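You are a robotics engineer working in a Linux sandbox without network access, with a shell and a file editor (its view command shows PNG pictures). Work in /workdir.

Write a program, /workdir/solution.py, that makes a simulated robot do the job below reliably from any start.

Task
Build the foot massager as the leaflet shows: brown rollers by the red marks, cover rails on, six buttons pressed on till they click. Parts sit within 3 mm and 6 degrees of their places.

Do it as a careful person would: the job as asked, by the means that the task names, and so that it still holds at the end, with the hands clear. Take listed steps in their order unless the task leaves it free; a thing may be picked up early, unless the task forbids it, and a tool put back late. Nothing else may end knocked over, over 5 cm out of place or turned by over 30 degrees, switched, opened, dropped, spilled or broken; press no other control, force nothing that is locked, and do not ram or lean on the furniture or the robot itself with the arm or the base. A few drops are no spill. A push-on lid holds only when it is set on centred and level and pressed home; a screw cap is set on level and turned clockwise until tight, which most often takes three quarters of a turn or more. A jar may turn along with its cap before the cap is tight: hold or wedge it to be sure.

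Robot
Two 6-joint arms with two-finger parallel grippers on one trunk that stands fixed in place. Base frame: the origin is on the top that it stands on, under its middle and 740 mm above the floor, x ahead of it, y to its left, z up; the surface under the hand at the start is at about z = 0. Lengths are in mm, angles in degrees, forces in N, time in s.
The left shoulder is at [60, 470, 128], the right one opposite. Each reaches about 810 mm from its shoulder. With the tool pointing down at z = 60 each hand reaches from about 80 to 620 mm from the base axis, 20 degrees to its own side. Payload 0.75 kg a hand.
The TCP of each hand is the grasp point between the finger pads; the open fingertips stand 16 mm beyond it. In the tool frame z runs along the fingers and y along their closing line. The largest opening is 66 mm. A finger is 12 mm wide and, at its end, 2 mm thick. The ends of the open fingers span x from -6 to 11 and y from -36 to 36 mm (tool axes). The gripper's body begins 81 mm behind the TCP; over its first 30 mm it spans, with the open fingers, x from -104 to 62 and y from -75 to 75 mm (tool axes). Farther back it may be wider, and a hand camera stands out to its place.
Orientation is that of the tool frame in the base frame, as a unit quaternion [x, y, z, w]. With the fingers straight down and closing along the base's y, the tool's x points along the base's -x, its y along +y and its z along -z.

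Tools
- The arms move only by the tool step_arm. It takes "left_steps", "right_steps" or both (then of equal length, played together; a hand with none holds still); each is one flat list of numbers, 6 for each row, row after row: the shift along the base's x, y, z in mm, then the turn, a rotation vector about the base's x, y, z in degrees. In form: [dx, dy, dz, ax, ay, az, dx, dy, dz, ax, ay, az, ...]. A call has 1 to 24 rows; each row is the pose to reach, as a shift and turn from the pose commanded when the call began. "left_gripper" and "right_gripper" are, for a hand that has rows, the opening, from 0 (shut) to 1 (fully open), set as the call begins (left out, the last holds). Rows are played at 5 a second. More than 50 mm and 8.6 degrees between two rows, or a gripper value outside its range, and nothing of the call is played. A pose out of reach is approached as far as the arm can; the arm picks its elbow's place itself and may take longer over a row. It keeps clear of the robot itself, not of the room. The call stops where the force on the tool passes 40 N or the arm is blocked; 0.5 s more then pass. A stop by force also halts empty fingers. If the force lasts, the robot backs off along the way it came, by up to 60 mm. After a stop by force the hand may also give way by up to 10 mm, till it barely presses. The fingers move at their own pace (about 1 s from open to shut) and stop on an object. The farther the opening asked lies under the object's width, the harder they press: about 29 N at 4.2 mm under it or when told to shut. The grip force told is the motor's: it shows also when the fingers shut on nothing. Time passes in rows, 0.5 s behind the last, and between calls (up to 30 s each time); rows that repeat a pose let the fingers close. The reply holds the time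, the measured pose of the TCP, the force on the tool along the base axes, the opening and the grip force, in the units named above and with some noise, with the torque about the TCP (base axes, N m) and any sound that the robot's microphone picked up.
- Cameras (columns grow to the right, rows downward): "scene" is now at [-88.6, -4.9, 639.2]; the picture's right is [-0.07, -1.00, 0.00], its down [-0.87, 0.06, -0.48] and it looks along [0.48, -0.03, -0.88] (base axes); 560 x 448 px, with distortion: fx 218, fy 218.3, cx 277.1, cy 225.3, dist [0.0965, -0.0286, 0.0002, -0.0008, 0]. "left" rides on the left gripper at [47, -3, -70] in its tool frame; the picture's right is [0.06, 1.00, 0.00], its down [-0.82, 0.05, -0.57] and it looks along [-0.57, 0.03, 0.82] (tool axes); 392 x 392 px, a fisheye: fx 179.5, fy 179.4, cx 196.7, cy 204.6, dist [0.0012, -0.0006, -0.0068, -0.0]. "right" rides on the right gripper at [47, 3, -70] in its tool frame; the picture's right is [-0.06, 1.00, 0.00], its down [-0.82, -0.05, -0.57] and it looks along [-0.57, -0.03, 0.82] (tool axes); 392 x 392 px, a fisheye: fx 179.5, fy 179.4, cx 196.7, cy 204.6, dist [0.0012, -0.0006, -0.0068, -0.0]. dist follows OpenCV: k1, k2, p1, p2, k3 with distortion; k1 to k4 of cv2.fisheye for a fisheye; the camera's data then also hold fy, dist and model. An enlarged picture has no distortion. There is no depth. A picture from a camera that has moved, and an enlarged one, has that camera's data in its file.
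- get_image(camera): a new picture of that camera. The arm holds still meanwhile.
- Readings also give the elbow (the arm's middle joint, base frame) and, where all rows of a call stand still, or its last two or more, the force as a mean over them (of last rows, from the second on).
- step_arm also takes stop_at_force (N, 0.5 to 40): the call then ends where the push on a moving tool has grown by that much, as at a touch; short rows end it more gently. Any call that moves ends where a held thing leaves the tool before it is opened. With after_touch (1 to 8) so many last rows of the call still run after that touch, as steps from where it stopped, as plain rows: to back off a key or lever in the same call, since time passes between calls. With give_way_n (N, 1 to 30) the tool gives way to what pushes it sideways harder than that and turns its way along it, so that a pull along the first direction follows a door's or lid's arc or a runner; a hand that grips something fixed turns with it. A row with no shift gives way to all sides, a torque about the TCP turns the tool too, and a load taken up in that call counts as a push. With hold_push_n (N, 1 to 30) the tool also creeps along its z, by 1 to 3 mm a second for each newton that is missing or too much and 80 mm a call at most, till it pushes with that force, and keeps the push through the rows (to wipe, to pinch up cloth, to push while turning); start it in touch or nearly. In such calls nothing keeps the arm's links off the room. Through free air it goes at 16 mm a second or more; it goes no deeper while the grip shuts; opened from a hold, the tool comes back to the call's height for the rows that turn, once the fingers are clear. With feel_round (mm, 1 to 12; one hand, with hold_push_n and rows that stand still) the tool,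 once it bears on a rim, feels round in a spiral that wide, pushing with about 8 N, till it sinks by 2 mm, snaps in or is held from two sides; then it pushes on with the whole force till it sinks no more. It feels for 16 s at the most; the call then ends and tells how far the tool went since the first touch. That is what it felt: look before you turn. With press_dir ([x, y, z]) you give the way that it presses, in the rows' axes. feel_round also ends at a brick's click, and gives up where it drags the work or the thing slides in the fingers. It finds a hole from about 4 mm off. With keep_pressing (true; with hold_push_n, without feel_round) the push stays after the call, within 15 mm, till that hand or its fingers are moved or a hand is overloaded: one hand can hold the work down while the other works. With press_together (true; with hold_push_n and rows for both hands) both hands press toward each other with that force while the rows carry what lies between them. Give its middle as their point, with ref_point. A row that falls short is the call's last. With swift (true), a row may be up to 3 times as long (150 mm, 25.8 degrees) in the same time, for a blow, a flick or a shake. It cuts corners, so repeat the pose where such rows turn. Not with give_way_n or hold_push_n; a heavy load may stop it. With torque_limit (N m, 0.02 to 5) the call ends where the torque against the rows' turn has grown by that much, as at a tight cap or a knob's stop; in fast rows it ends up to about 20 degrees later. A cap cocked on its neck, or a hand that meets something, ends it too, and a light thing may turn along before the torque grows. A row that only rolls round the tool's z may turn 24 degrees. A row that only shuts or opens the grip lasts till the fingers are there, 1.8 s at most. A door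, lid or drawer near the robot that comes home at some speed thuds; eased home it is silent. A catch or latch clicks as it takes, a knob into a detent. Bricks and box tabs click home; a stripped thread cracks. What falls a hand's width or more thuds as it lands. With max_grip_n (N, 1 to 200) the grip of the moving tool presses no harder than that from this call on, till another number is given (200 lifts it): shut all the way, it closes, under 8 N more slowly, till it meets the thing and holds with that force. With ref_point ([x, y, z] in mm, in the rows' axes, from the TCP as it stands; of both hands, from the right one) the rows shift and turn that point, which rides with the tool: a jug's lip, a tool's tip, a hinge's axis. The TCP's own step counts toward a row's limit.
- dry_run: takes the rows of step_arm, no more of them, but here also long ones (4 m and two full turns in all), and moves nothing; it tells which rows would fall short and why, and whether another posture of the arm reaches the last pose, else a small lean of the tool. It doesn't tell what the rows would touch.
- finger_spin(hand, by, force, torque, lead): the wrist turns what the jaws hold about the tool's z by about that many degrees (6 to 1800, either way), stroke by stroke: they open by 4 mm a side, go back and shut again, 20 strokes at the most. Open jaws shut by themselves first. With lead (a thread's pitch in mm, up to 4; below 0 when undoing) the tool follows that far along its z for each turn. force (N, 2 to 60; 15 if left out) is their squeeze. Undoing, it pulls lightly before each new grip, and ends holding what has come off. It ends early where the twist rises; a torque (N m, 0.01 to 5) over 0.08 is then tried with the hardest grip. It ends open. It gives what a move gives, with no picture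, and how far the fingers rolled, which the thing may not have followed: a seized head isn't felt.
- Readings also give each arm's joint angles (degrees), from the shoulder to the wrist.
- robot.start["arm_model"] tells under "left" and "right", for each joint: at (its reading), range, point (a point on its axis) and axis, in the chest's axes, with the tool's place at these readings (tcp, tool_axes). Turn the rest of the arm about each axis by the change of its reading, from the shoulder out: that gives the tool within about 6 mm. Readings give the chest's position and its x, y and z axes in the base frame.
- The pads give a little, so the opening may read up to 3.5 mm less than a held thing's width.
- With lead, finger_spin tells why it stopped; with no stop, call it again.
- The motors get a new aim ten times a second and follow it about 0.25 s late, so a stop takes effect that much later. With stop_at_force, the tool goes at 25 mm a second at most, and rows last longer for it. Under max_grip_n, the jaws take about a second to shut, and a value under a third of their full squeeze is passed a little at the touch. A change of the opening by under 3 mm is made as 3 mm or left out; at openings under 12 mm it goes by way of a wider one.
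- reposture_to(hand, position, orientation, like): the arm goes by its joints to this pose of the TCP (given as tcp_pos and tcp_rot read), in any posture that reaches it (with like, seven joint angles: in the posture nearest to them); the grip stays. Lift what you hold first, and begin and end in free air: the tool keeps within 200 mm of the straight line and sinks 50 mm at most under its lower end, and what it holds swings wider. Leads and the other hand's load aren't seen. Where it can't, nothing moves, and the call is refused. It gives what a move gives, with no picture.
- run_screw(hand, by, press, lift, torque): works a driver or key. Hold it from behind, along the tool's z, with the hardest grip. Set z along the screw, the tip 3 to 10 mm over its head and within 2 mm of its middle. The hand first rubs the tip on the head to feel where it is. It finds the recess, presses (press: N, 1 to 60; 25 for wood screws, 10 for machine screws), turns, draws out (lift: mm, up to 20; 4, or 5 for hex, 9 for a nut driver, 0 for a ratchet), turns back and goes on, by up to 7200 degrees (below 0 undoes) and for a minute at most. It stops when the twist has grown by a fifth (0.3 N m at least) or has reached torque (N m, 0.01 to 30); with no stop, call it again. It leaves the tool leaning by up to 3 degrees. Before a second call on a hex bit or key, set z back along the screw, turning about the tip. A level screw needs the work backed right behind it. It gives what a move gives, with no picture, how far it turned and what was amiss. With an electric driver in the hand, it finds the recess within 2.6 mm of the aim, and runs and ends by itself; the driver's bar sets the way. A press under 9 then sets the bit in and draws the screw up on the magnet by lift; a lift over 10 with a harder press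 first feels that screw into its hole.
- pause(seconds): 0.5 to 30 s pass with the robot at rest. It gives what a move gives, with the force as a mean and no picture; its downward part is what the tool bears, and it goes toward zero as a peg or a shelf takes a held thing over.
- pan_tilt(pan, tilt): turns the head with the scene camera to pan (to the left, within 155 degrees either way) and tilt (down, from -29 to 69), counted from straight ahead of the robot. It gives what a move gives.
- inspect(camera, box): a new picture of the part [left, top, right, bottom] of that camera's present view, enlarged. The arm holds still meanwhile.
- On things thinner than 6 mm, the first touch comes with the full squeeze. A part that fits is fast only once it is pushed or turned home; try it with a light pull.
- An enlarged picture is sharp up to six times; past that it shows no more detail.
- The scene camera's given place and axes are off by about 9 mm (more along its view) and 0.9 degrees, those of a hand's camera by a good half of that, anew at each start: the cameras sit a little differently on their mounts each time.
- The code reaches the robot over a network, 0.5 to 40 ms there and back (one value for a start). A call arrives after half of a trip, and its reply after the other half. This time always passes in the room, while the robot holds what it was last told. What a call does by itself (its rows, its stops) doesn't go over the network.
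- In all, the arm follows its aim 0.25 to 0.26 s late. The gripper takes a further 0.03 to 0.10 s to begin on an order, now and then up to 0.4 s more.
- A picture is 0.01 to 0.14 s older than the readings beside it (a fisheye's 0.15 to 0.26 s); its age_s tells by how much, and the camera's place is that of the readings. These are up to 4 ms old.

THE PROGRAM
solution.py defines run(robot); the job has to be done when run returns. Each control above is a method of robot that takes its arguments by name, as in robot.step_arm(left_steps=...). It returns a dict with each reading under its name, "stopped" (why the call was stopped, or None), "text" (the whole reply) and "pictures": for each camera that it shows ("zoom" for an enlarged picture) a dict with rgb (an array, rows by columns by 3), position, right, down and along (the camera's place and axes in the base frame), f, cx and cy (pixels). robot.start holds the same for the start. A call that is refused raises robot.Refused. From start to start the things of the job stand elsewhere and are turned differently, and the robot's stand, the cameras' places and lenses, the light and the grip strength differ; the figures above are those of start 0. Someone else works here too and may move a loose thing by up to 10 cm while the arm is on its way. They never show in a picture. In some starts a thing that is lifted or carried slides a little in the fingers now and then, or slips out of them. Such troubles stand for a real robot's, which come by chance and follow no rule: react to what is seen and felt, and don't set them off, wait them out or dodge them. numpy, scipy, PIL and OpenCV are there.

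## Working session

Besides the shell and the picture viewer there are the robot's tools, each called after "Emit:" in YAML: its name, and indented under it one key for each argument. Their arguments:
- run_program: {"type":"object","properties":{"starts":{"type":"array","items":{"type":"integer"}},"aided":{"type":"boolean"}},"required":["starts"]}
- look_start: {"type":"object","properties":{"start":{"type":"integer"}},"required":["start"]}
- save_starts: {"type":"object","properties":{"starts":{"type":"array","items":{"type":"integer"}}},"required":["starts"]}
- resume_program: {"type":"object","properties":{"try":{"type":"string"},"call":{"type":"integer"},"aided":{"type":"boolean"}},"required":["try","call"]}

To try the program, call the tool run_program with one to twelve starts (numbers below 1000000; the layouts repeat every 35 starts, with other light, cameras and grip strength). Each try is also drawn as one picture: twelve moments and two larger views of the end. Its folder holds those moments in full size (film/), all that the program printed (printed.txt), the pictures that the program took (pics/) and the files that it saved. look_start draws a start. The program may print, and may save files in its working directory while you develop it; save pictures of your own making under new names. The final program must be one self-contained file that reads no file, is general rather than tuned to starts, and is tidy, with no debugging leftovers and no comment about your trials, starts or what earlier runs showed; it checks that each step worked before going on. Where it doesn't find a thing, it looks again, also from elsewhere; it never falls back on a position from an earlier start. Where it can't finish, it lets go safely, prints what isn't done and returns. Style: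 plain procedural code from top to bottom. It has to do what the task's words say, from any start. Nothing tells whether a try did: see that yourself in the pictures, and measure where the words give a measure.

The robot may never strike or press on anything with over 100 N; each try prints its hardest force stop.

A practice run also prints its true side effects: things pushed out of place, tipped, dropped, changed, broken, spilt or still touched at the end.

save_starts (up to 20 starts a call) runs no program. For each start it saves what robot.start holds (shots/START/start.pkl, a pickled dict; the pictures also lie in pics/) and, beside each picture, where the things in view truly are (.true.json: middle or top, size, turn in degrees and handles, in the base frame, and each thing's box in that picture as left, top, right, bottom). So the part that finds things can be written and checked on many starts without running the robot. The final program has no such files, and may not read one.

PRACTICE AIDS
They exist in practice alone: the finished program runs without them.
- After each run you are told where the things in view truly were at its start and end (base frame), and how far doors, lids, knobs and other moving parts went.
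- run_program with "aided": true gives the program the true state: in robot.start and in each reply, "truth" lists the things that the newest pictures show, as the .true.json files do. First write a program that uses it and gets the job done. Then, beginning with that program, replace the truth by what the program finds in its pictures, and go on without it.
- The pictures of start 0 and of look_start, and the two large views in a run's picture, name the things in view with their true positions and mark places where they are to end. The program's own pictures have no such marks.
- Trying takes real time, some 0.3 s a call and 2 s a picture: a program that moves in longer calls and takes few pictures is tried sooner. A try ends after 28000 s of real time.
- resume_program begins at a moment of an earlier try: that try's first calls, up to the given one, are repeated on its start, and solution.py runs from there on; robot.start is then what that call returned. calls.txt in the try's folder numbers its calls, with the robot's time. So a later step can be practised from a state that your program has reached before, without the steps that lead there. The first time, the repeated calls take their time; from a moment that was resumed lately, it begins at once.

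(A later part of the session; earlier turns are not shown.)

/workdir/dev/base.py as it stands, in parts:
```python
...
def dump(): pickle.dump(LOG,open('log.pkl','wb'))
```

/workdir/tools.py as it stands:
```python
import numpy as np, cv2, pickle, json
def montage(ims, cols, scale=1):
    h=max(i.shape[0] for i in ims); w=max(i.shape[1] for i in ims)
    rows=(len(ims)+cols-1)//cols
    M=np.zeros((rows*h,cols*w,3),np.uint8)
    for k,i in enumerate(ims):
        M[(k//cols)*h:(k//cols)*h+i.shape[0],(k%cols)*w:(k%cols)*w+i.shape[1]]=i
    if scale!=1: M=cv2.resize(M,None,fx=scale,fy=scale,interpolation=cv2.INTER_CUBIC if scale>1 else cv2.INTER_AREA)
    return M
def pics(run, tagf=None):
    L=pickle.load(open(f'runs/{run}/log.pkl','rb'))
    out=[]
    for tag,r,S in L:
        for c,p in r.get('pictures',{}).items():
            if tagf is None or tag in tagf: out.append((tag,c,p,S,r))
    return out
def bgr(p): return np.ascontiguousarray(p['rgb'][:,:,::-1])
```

View /workdir/v/a.png

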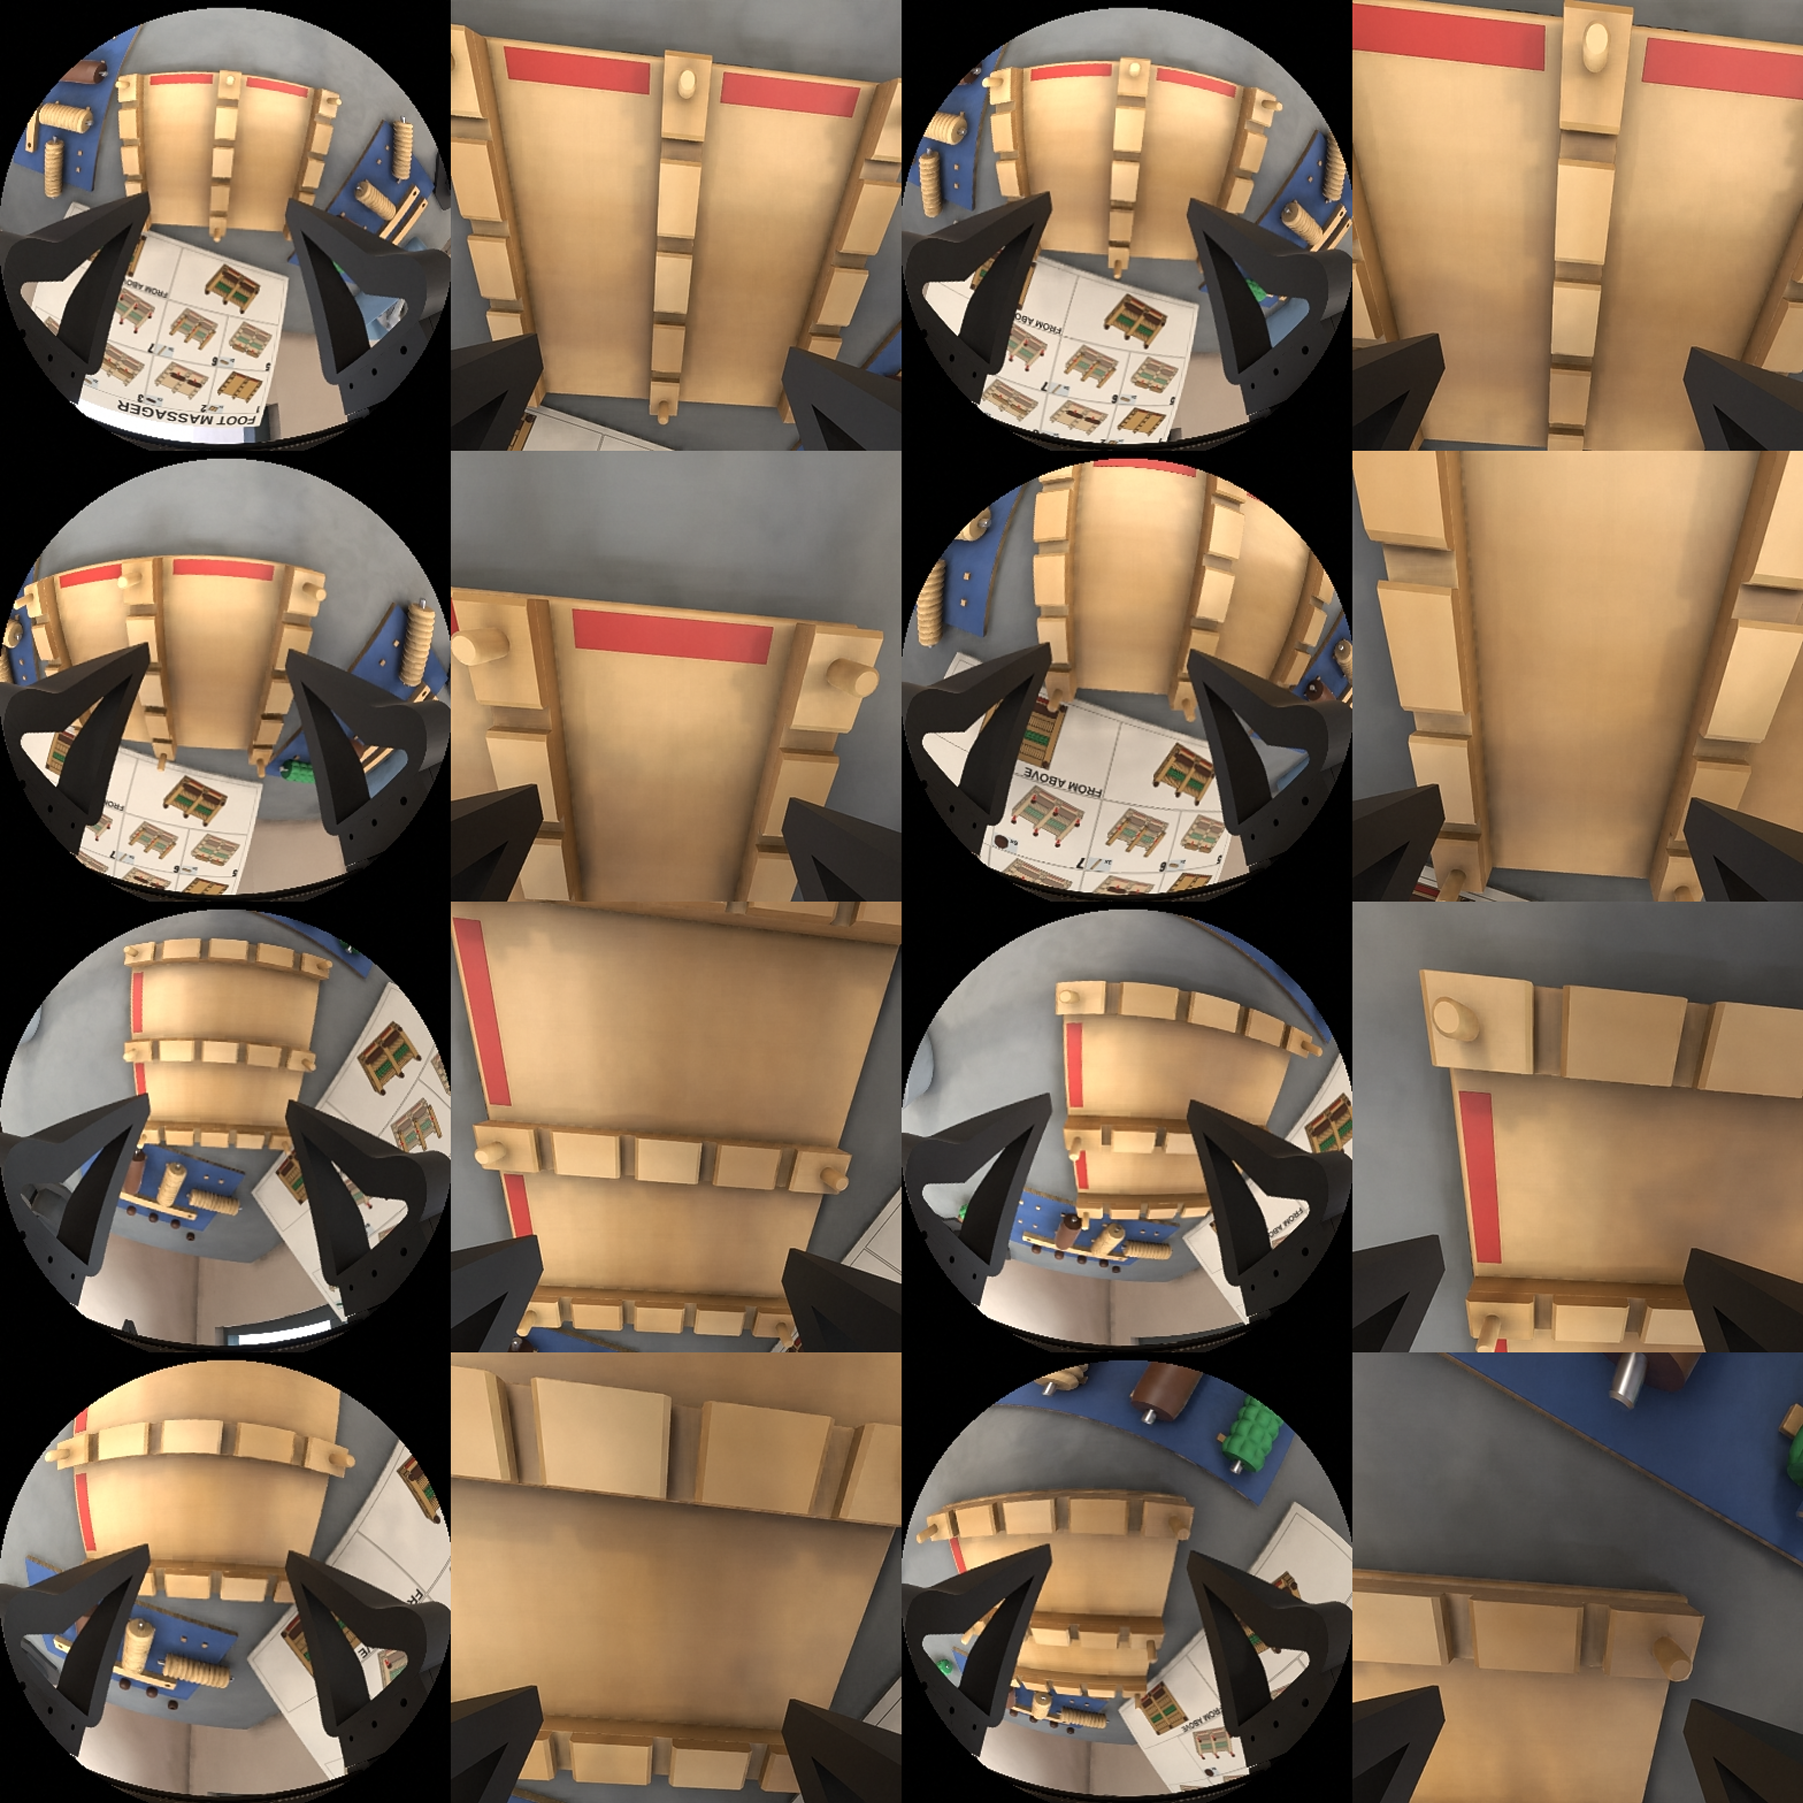

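View /workdir/v/b.png

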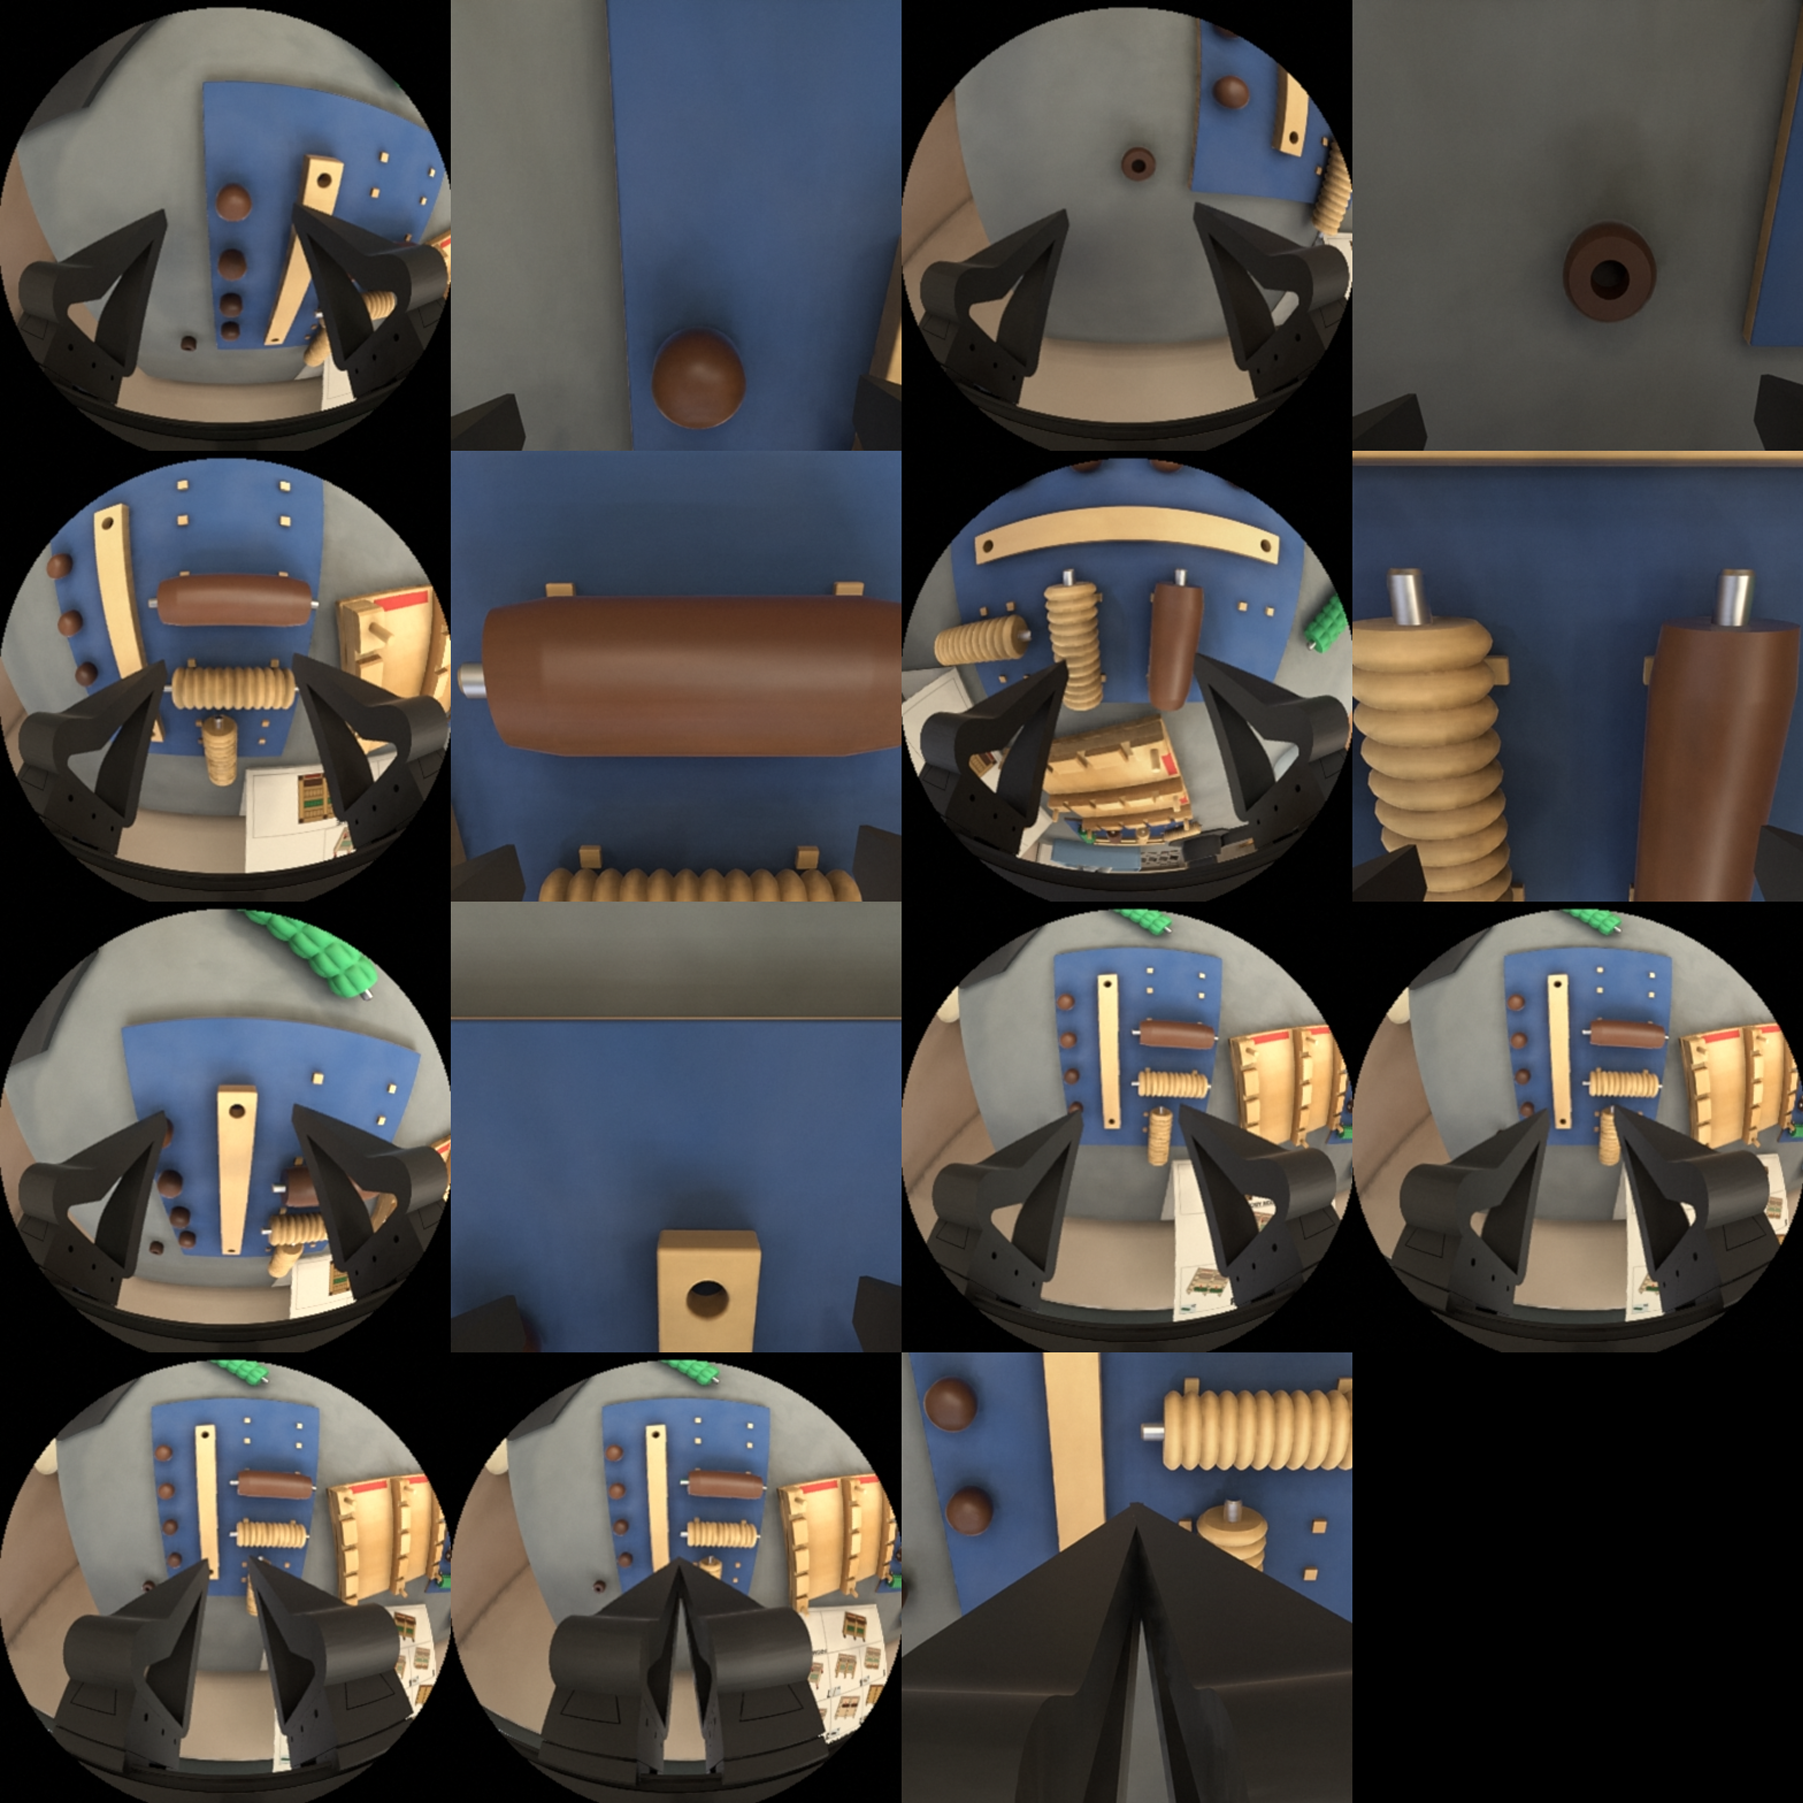

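```bash
cd /workdir
cat > dev/vis0.py <<'E'
import numpy as np, cv2
from scipy.spatial.transform import Rotation as Rot
def T_(R=None,p=(0,0,0)):
    T=np.eye(4)
    if R is not None: T[:3,:3]=R
    T[:3,3]=p
    return T
def Rz(a): return Rot.from_euler('z', a, degrees=True).as_matrix()
def rv(v): return Rot.from_rotvec(v, degrees=True).as_matrix()
def vr(R): return Rot.from_matrix(R).as_rotvec(degrees=True)
inv=np.linalg.inv
def app(T,P): return np.asarray(P)@T[:3,:3].T+T[:3,3]
def campose(p):
    R=np.stack([p['right'],p['down'],p['along']],1); U,_,V=np.linalg.svd(R)
    return T_(U@V,p['position'])
def project(p,X):
    x,y,z=X[...,0],X[...,1],X[...,2]
    m=p.get('model')
    if m=='fisheye':
        r=np.hypot(x,y)+1e-9; t=np.arctan2(r,z); k=p['dist']; t2=t*t
        s=t*(1+t2*(k[0]+t2*(k[1]+t2*(k[2]+t2*k[3]))))/r
        a,b=x*s,y*s
    else:
        z=np.maximum(z,1e-3); a,b=x/z,y/z
        if m=='radial':
            k1,k2,p1,p2,k3=p['dist']; r2=a*a+b*b; s=1+r2*(k1+r2*(k2+r2*k3))
            a,b=a*s+2*p1*a*b+p2*(r2+2*a*a), b*s+p1*(r2+2*b*b)+2*p2*a*b
    return np.stack([p['cx']+p['f']*a,p['cy']+p.get('fy',p['f'])*b],-1)
def draw(p,uv,scale=3,col=(0,255,0),im=None):
    if im is None: im=cv2.resize(np.ascontiguousarray(p['rgb'][:,:,::-1]),None,fx=scale,fy=scale,interpolation=cv2.INTER_CUBIC)
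    for u,v in uv:
        if abs(u)<5000 and abs(v)<5000: cv2.circle(im,(int(((u+.5)*scale-.5)*16),int(((v+.5)*scale-.5)*16)),12,col,-1,cv2.LINE_AA,4)
    return im
E
python3 -c "
from tools import *
im=cv2.imread('runs/004_start0/pics/009_zoom.png'); print(im.shape)
im=cv2.resize(im[60:420,80:500],None,fx=4,fy=4,interpolation=cv2.INTER_CUBIC)
for x in range(80,500,20): cv2.putText(im,str(x),((x-80)*4,12),0,0.4,(0,255,255),1); cv2.line(im,((x-80)*4+2,14),((x-80)*4+2,24),(0,255,255))
for y in range(60,420,20): cv2.putText(im,str(y),(0,(y-60)*4),0,0.4,(0,255,255),1); cv2.line(im,(24,(y-60)*4+2),(34,(y-60)*4+2),(0,255,255))
cv2.imwrite('v/a.png',im)"
```

```text
(445, 560, 3)
```

View /workdir/v/a.png

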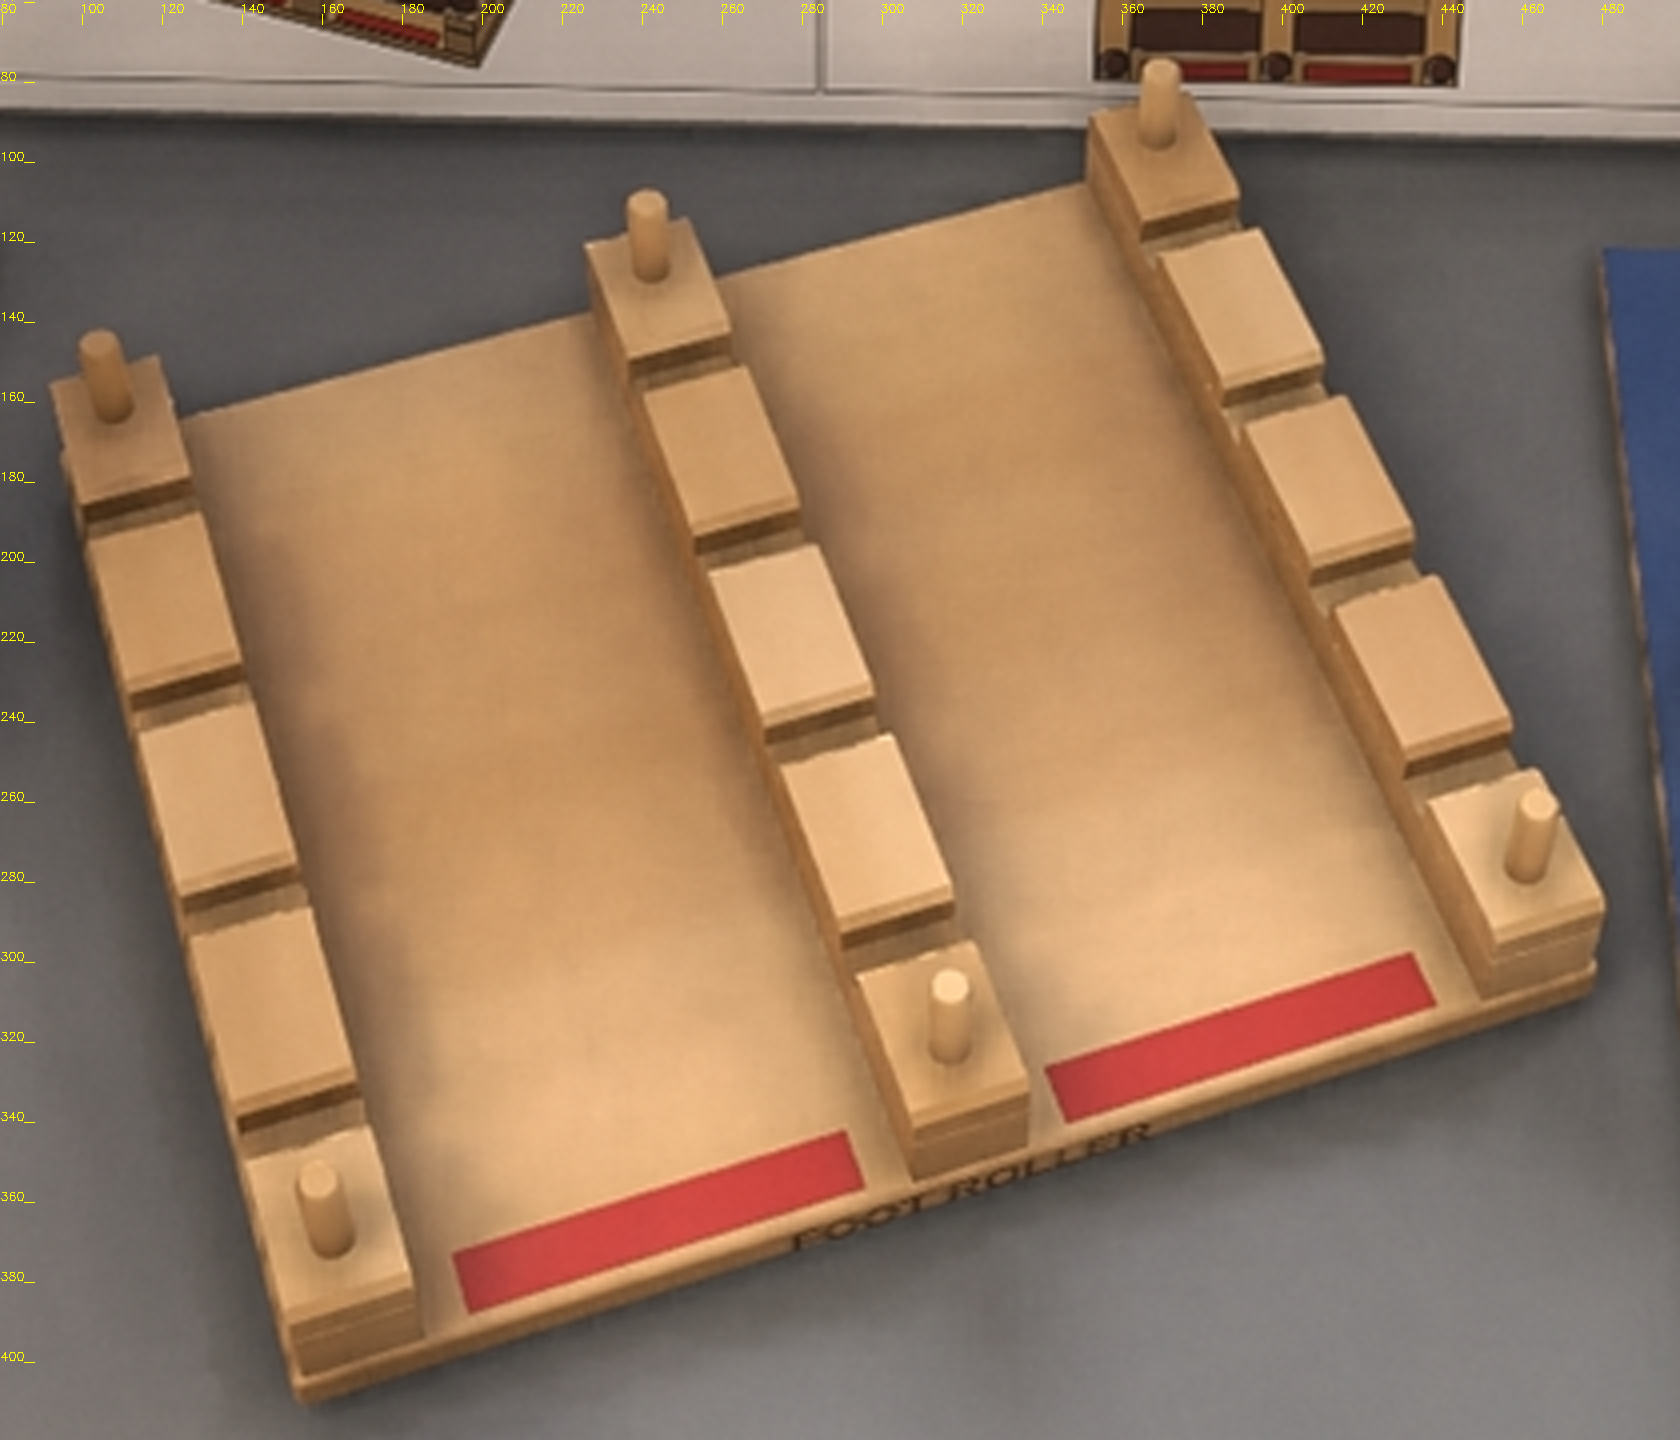

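```bash
cd /workdir; cat > dev/geo_frame.py <<'E'
import sys; sys.path.insert(0,'.'); sys.path.insert(0,'dev')
from tools import *
from vis0 import *
from scipy.optimize import least_squares
G0=dict(tb=10,a=112,hw=11,ly=104,zt=36,zs=26,c=2,sw=5,sp=42,py=94,rp=3.8,r0=18,r1=94,y0=-103,y1=-89,WX=124,LY=106,zp=57)
def edges(g):
    E=[]
    def seg(p,q,k): E.append((p,q,k))
    WX,LY,tb=g['WX'],g['LY'],g['tb']
    for s in(-1,1):
        seg((-WX+3,s*LY,tb-1),(WX-3,s*LY,tb-1),'plate'); seg((-WX+3,s*LY,1),(WX-3,s*LY,1),'plate')
        seg((s*WX,-LY+3,1),(s*WX,LY-3,1),'plate'); seg((s*WX,-LY+3,tb-1),(s*WX,LY-3,tb-1),'plate')
        for y in(g['y0'],g['y1']): seg((s*g['r0'],y,tb+.2),(s*g['r1'],y,tb+.2),'red')
        for x in(g['r0'],g['r1']): seg((s*x,g['y0'],tb+.2),(s*x,g['y1'],tb+.2),'red')
    sl=[g['sp']*k for k in(-1.5,-.5,.5,1.5)]
    lo=[-g['ly']]+[y+g['sw'] for y in sl]; hi=[y-g['sw'] for y in sl]+[g['ly']]
    zt,c=g['zt'],g['c']
    for w in(-g['a'],0,g['a']):
        x0,x1=w-g['hw'],w+g['hw']
        for x in(x0,x1): seg((x,-g['ly'],tb),(x,g['ly'],tb),'foot')
        for a,b in zip(lo,hi):
            for x in(x0,x1): seg((x,a+c,zt),(x,b-c,zt),'top')
            for y,s in((a,1),(b,-1)):
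                seg((x0,y,zt-c),(x1,y,zt-c),'ch'); seg((x0,y+s*c,zt),(x1,y+s*c,zt),'ch2')
        for y in sl:
            for s in(-1,1): seg((x0,y+s*g['sw'],g['zs']),(x1,y+s*g['sw'],g['zs']),'floor')
            for x in(x0,x1): seg((x,y-g['sw'],g['zs']),(x,y+g['sw'],g['zs']),'floor')
    return E
def inside(g,P):
    x,y,z=np.abs(P[...,0]),np.abs(P[...,1]),P[...,2]; e=.15
    plate=(x<g['WX']-1.2)&(y<g['LY']-1.2)&(z<g['tb']-e)
    dx=np.minimum(x,np.abs(x-g['a'])); ds=np.minimum(np.abs(y-.5*g['sp']),np.abs(y-1.5*g['sp']))
    m=np.minimum(ds-g['sw'],g['ly']-y)
    wall=(dx<g['hw']-e)&(y<g['ly']-e)&((z<g['zs']-e)|((m>e)&(z<g['zt']-e)&(z<g['zt']-g['c']+m-e)))
    peg=(np.hypot(dx,y-g['py'])<g['rp']-e)&(z<g['zp']-e)
    return plate|wall|peg
NE=[max(2,int(np.linalg.norm(np.subtract(p,q))/4)) for p,q,k in edges(G0)]
def model(g,C):
    P=[];D=[];K=[]
    for (p,q,k),n in zip(edges(g),NE):
        p=np.array(p,float);q=np.array(q,float); t=(np.arange(n)+1)/(n+1)
        P.append(p+t[:,None]*(q-p)); D.append(np.tile((q-p)/np.linalg.norm(q-p),(n,1))); K+=[k]*n
    for x in(-g['a'],0,g['a']):
        for y in(-g['py'],g['py']):
            v=C[:2]-[x,y]; a0=np.arctan2(v[1],v[0]); da=np.arccos(min(1,g['rp']/np.linalg.norm(v)))
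            for s in(-1,1):
                for z in np.linspace(g['zt']+4,g['zp']-3,5):
                    P.append([[x+g['rp']*np.cos(a0+s*da),y+g['rp']*np.sin(a0+s*da),z]]);D.append([[0,0,1]]);K.append('peg')
            for b in np.radians([140,160,180,200,220]):
                r=g['rp']-.7
                P.append([[x+r*np.cos(a0+b),y+r*np.sin(a0+b),g['zp']]]);D.append([[-np.sin(a0+b),np.cos(a0+b),0]]);K.append('pegtop')
    return np.concatenate(P),np.concatenate(D),np.array(K)
def visible(g,P,C):
    d=C-P; d/=np.linalg.norm(d,axis=1)[:,None]
    return ~inside(g,P[:,None]+d[:,None]*np.geomspace(.8,130,60)[:,None]).any(1)
def search(p,T,P,D,reach):
    img=p.setdefault('F',cv2.GaussianBlur(p['rgb'].astype(np.float32),(0,0),.7))
    uv=project(p,app(T,P)); t=project(p,app(T,P+.1*D))-uv; t/=np.linalg.norm(t,axis=1)[:,None]+1e-12; n=t[:,::-1]*[1,-1]
    k=np.arange(-reach-1,reach+1.01,.5)
    prof=0
    for o in(-1,0,1):
        Q=(uv[:,None]+o*t[:,None]+k[:,None]*n[:,None]).astype(np.float32)
        prof=prof+cv2.remap(img,Q[...,0],Q[...,1],cv2.INTER_CUBIC,borderValue=0)/3
    g=np.linalg.norm(prof[:,2:]-prof[:,:-2],axis=2); k=k[1:-1]
    pk=(g[:,1:-1]>=g[:,:-2])&(g[:,1:-1]>g[:,2:])
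    sc=np.where(pk,np.minimum(g[:,1:-1],25)*np.exp(-.5*(k[1:-1]/(reach*.6))**2),0); j=sc.argmax(1)+1; i=np.arange(len(j))
    a,b,c=g[i,j-1],g[i,j],g[i,j+1]; off=k[j]+.25*(a-c)/np.minimum(a-2*b+c,-1e-6)
    ok=(sc.max(1)>0)&(b>5)&(prof.max(2).min(1)>60)
    return uv+off[:,None]*n,n,ok,b
def upd(T,x): return T@T_(rv(x[:3]),x[3:])
def fit(p,T,g,reaches):
    for reach in reaches:
        C=inv(T)[:3,3]; P,D,K=model(g,C); v=visible(g,P,C); P,D=P[v],D[v]
        q,n,ok,b=search(p,T,P,D,reach); P,q,n=P[ok],q[ok],n[ok]
        r=least_squares(lambda x:((project(p,app(upd(T,x),P))-q)*n).sum(1),np.zeros(6),loss='cauchy',f_scale=max(.4,reach/5))
        T=upd(T,r.x)
    return T,np.median(np.abs(r.fun)),len(P)
def show(p,T,g,scale=3):
    C=inv(T)[:3,3]; P,D,K=model(g,C); v=visible(g,P,C)
    return draw(p,project(p,app(T,P[v])),scale)
if __name__=='__main__':
    p=json.load(open('runs/004_start0/pics/009_zoom.json')); p['rgb']=cv2.imread('runs/004_start0/pics/009_zoom.png')[:,:,::-1]
    uv=np.array([(318,1180),(950,987),(1538,805),(99,345),(647,203),(1162,72),(331,1240),(949,1047),(1525,866),(113,405),(651,266),(1157,133),(452,1254),(846,1130),(865,1186),(470,1313),(1044,1067),(1413,952),(1437,1004),(1066,1123),(295,1402),(1596,992),
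      (713,1),])[:-1]
    uv=(uv+.5)/4-.5+[80,60]
    names=['a','py','zt','r0','r1','y0','y1']
    def pts(g):
        return np.array([(x*g['a'],y*g['py'],z) for z in(57,g['zt']) for y in(-1,1) for x in(-1,0,1)]+[(-g['r1'],g['y1'],10),(-g['r0'],g['y1'],10),(-g['r0'],g['y0'],10),(-g['r1'],g['y0'],10),(g['r0'],g['y1'],10),(g['r1'],g['y1'],10),(g['r1'],g['y0'],10),(g['r0'],g['y0'],10),(-124,-106,0),(124,-106,0)])
    T=inv(campose(p))@T_(Rz(-70),(329,29,0))
    r=least_squares(lambda x:(project(p,app(upd(T,x[:6]),pts(dict(G0,**dict(zip(names,x[6:]))))))-uv).ravel(),np.r_[np.zeros(6),[G0[n] for n in names]])
    g=dict(G0,**dict(zip(names,r.x[6:]))); print(r.x.round(2),np.abs(r.fun).max()); T=upd(T,r.x[:6])
    cv2.imwrite('v/a.png',show(p,T,g,3)[180:1260,240:1500])
    pickle.dump((p,T,g),open('v/f0.pkl','wb'))
E
python3 dev/geo_frame.py
```

```text
[-1.5100e+00  1.0000e-01 -9.4000e-01  1.0600e+00  1.5980e+01 -1.2350e+01
  1.1162e+02  9.5550e+01  3.6460e+01  1.9120e+01  9.2340e+01 -1.0332e+02
 -9.1550e+01] 1.7011987743599946
```

View /workdir/v/a.png

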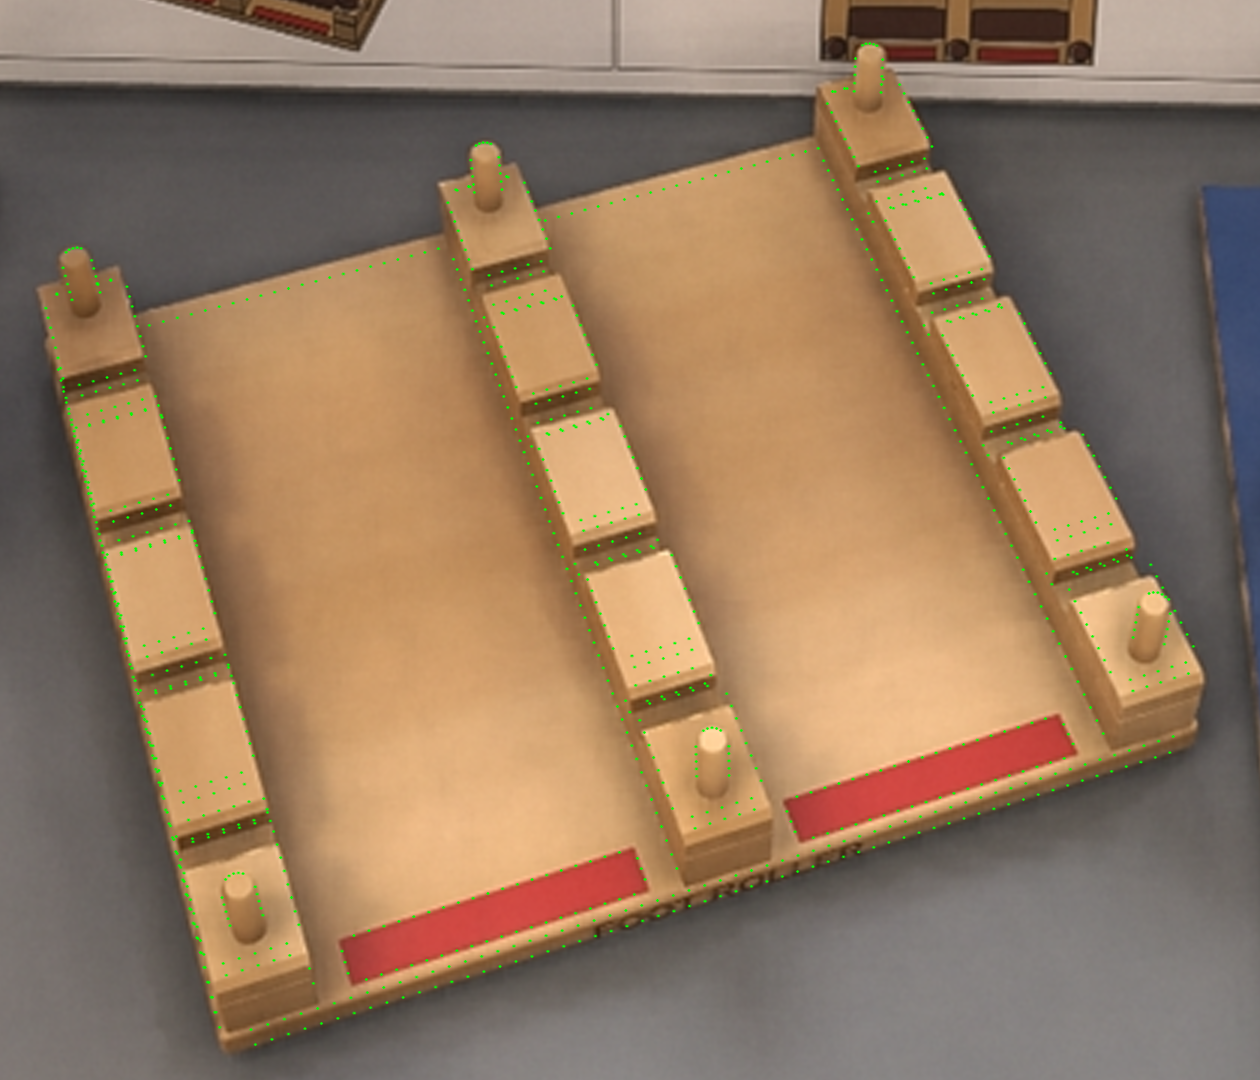

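```bash
cd /workdir; cat > dev/geo_frame2.py <<'E'
from geo_frame import *
p0,T0,g=pickle.load(open('v/f0.pkl','rb'))
g.update(sp=44,ly=105,tb=11,sw=4.7)
def coarse(p,T,g):
    img=cv2.GaussianBlur(p['rgb'].astype(np.float32),(0,0),1.5)
    gx=cv2.Sobel(img,-1,1,0)/8; gy=cv2.Sobel(img,-1,0,1)/8
    J=np.stack([(gx*gx).sum(2),(gx*gy).sum(2),(gy*gy).sum(2)],2)
    J[cv2.dilate((img.max(2)<60).astype(np.uint8),np.ones((7,7)))>0]=0
    C=inv(T)[:3,3]; P,D,K=model(g,C); v=visible(g,P,C); P,D=P[v][::2],D[v][::2]
    X=app(T,P); uv=project(p,X); t=project(p,app(T,P+.1*D))-uv; t/=np.linalg.norm(t,axis=1)[:,None]; n=t[:,::-1]*[1,-1]
    W=np.stack([n[:,0]**2,2*n[:,0]*n[:,1],n[:,1]**2],1)
    rng=np.random.default_rng(0); mu=np.zeros(6); x=rng.normal(size=(3000,6))*[3,3,2,6,6,6]
    for it in range(10):
        Y=np.einsum('kij,nj->kni',rv(x[:,:3]),X)+x[:,None,3:]
        Q=project(p,Y).astype(np.float32)
        j=cv2.remap(J,Q[...,0],Q[...,1],cv2.INTER_LINEAR)
        e=(j*W).sum(2); s=((2*e-j[...,0]-j[...,2])/(j[...,0]+j[...,2]+16)).mean(1)
        b=x[np.argsort(-s)[:20]]
        x=np.r_[b,np.repeat(b,30,0)+rng.normal(size=(600,6))*np.array([1,1,1,3,3,3])*.75**it]
    return T_(rv(b[0,:3]),b[0,3:])@T,s.max()
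V=[[p0,fit(p0,T0,g,[4,3,2])[0]]]
F=T_(Rz(-70),(329,29,0))
for tag,c,p,S,r in pics('005_start0',('frame','framez')):
    if tag=='frame':
        T,s=coarse(p,inv(campose(p))@F,g); T,e,n=fit(p,T,g,[4,3,2])
    else: T,e,n=fit(p,T,g,[5,3,2])
    print(tag,round(s,2),round(e,2),n); V.append([p,T])
names=['tb','a','hw','ly','zt','zs','c','sw','sp','py','rp','r0','r1','y0','y1','LY']
for it,reach in enumerate([4,3,3,2,2,2]):
    A=[];B=[]
    for k,(p,T) in enumerate(V):
        C=inv(T)[:3,3]; P,D,K=model(g,C); v=visible(g,P,C)
        q,n,ok,b=search(p,T,P,D,reach); m=v&ok
        res=lambda T,P:((project(p,app(T,P[m]))-q[m])*n[m]).sum(1)
        r0=res(T,P); J=np.zeros((m.sum(),len(names)+6*len(V)))
        for i,nm in enumerate(names): J[:,i]=(res(T,model(dict(g,**{nm:g[nm]+.01}),C)[0])-r0)/.01
        for i in range(6): J[:,len(names)+6*k+i]=(res(upd(T,np.eye(6)[i]*.01),P)-r0)/.01
        A.append(J);B.append(r0)
    A=np.concatenate(A);B=np.concatenate(B); x=np.zeros(A.shape[1])
    for j in range(15):
        w=1/(1+((B+A@x)/(reach/5))**2); x=-np.linalg.solve(A.T@(A*w[:,None])+1e-2*np.eye(len(x)),A.T@(w*B))
    for i,nm in enumerate(names): g[nm]+=x[i]
    for k in range(len(V)): V[k][1]=upd(V[k][1],x[len(names)+6*k:][:6])
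    print({k:round(float(v),2) for k,v in g.items()},np.median(np.abs(B+A@x)))
pickle.dump((V,g),open('v/f1.pkl','wb'))
cv2.imwrite('v/a.png',montage([show(*V[k],g,2) for k in(2,6,12,14)],2))
for p,T in V[1::2]:
    Ct=F@inv(T); Cr=campose(p)
    print((Ct[:3,3]-Cr[:3,3]).round(1),vr(Ct[:3,:3]@Cr[:3,:3].T).round(2))
E
time python3 dev/geo_frame2.py
```

```text
frame 0.67 0.27 835
framez 0.67 0.33 701
frame 0.64 0.3 737
framez 0.64 0.23 370
frame 0.61 0.35 818
framez 0.61 0.32 332
frame 0.44 0.4 598
framez 0.44 0.66 283
frame 0.7 0.38 916
framez 0.7 0.44 633
frame 0.59 0.4 702
framez 0.59 0.43 313
frame 0.43 0.41 518
framez 0.43 0.29 272
frame 0.53 0.51 808
framez 0.53 0.28 160
frame 0.59 0.4 787
framez 0.59 0.38 489
{'tb': 11.52, 'a': 111.68, 'hw': 11.06, 'ly': 105.32, 'zt': 35.77, 'zs': 26.44, 'c': 1.01, 'sw': 4.76, 'sp': 45.23, 'py': 93.93, 'rp': 3.69, 'r0': 19.02, 'r1': 92.67, 'y0': -103.62, 'y1': -91.45, 'WX': 124.0, 'LY': 106.44, 'zp': 57.0} 0.24732883853473403
{'tb': 11.42, 'a': 111.46, 'hw': 11.04, 'ly': 105.16, 'zt': 35.37, 'zs': 26.3, 'c': 0.62, 'sw': 4.84, 'sp': 45.51, 'py': 93.33, 'rp': 3.9, 'r0': 18.99, 'r1': 92.42, 'y0': -103.41, 'y1': -91.29, 'WX': 124.0, 'LY': 106.22, 'zp': 57.0} 0.2127346899522874
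{'tb': 11.42, 'a': 111.4, 'hw': 11.04, 'ly': 105.05, 'zt': 35.21, 'zs': 26.18, 'c': 0.21, 'sw': 5.08, 'sp': 45.52, 'py': 93.13, 'rp': 3.91, 'r0': 18.99, 'r1': 92.36, 'y0': -103.26, 'y1': -91.15, 'WX': 124.0, 'LY': 106.08, 'zp': 57.0} 0.2100272814647443
{'tb': 11.54, 'a': 111.33, 'hw': 11.04, 'ly': 104.9, 'zt': 35.33, 'zs': 26.23, 'c': 0.05, 'sw': 5.18, 'sp': 45.48, 'py': 93.08, 'rp': 3.92, 'r0': 18.97, 'r1': 92.29, 'y0': -103.2, 'y1': -91.1, 'WX': 124.0, 'LY': 106.02, 'zp': 57.0} 0.19482318121775158
{'tb': 11.58, 'a': 111.32, 'hw': 11.03, 'ly': 104.94, 'zt': 35.45, 'zs': 26.25, 'c': -0.0, 'sw': 5.33, 'sp': 45.46, 'py': 93.16, 'rp': 3.94, 'r0': 18.97, 'r1': 92.29, 'y0': -103.27, 'y1': -91.17, 'WX': 124.0, 'LY': 106.08, 'zp': 57.0} 0.1872525017489185
{'tb': 11.62, 'a': 111.32, 'hw': 11.03, 'ly': 104.99, 'zt': 35.54, 'zs': 26.34, 'c': -0.03, 'sw': 5.43, 'sp': 45.51, 'py': 93.23, 'rp': 3.95, 'r0': 18.97, 'r1': 92.29, 'y0': -103.34, 'y1': -91.24, 'WX': 124.0, 'LY': 106.15, 'zp': 57.0} 0.18641380582287462
[ 0.6  0.4 -2.4] [ 0.59 -1.38  1.49]
[ 0.1  1.5 -2.1] [ 0.66 -1.48  1.18]
[-0.   2.2 -2.1] [ 0.42 -1.13  0.83]
[-0.3 -0.1 -0.3] [ 0.48 -1.57  1.58]
[ 4.3 -4.7 -2. ] [ 0.62 -1.6   1.51]
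[ 2.1 -1.8 -1.7] [ 0.21 -1.91  0.82]
[ 5.7 -2.5 -1.9] [ 0.08 -1.49  1.71]
[ 4.3 -2.2 -0.5] [ 0.82 -1.66  0.84]
[ 2.9  1.1 -1. ] [ 0.62 -2.05  0.97]
real	0m12.763s
user	0m13.731s
sys	0m0.557s
```

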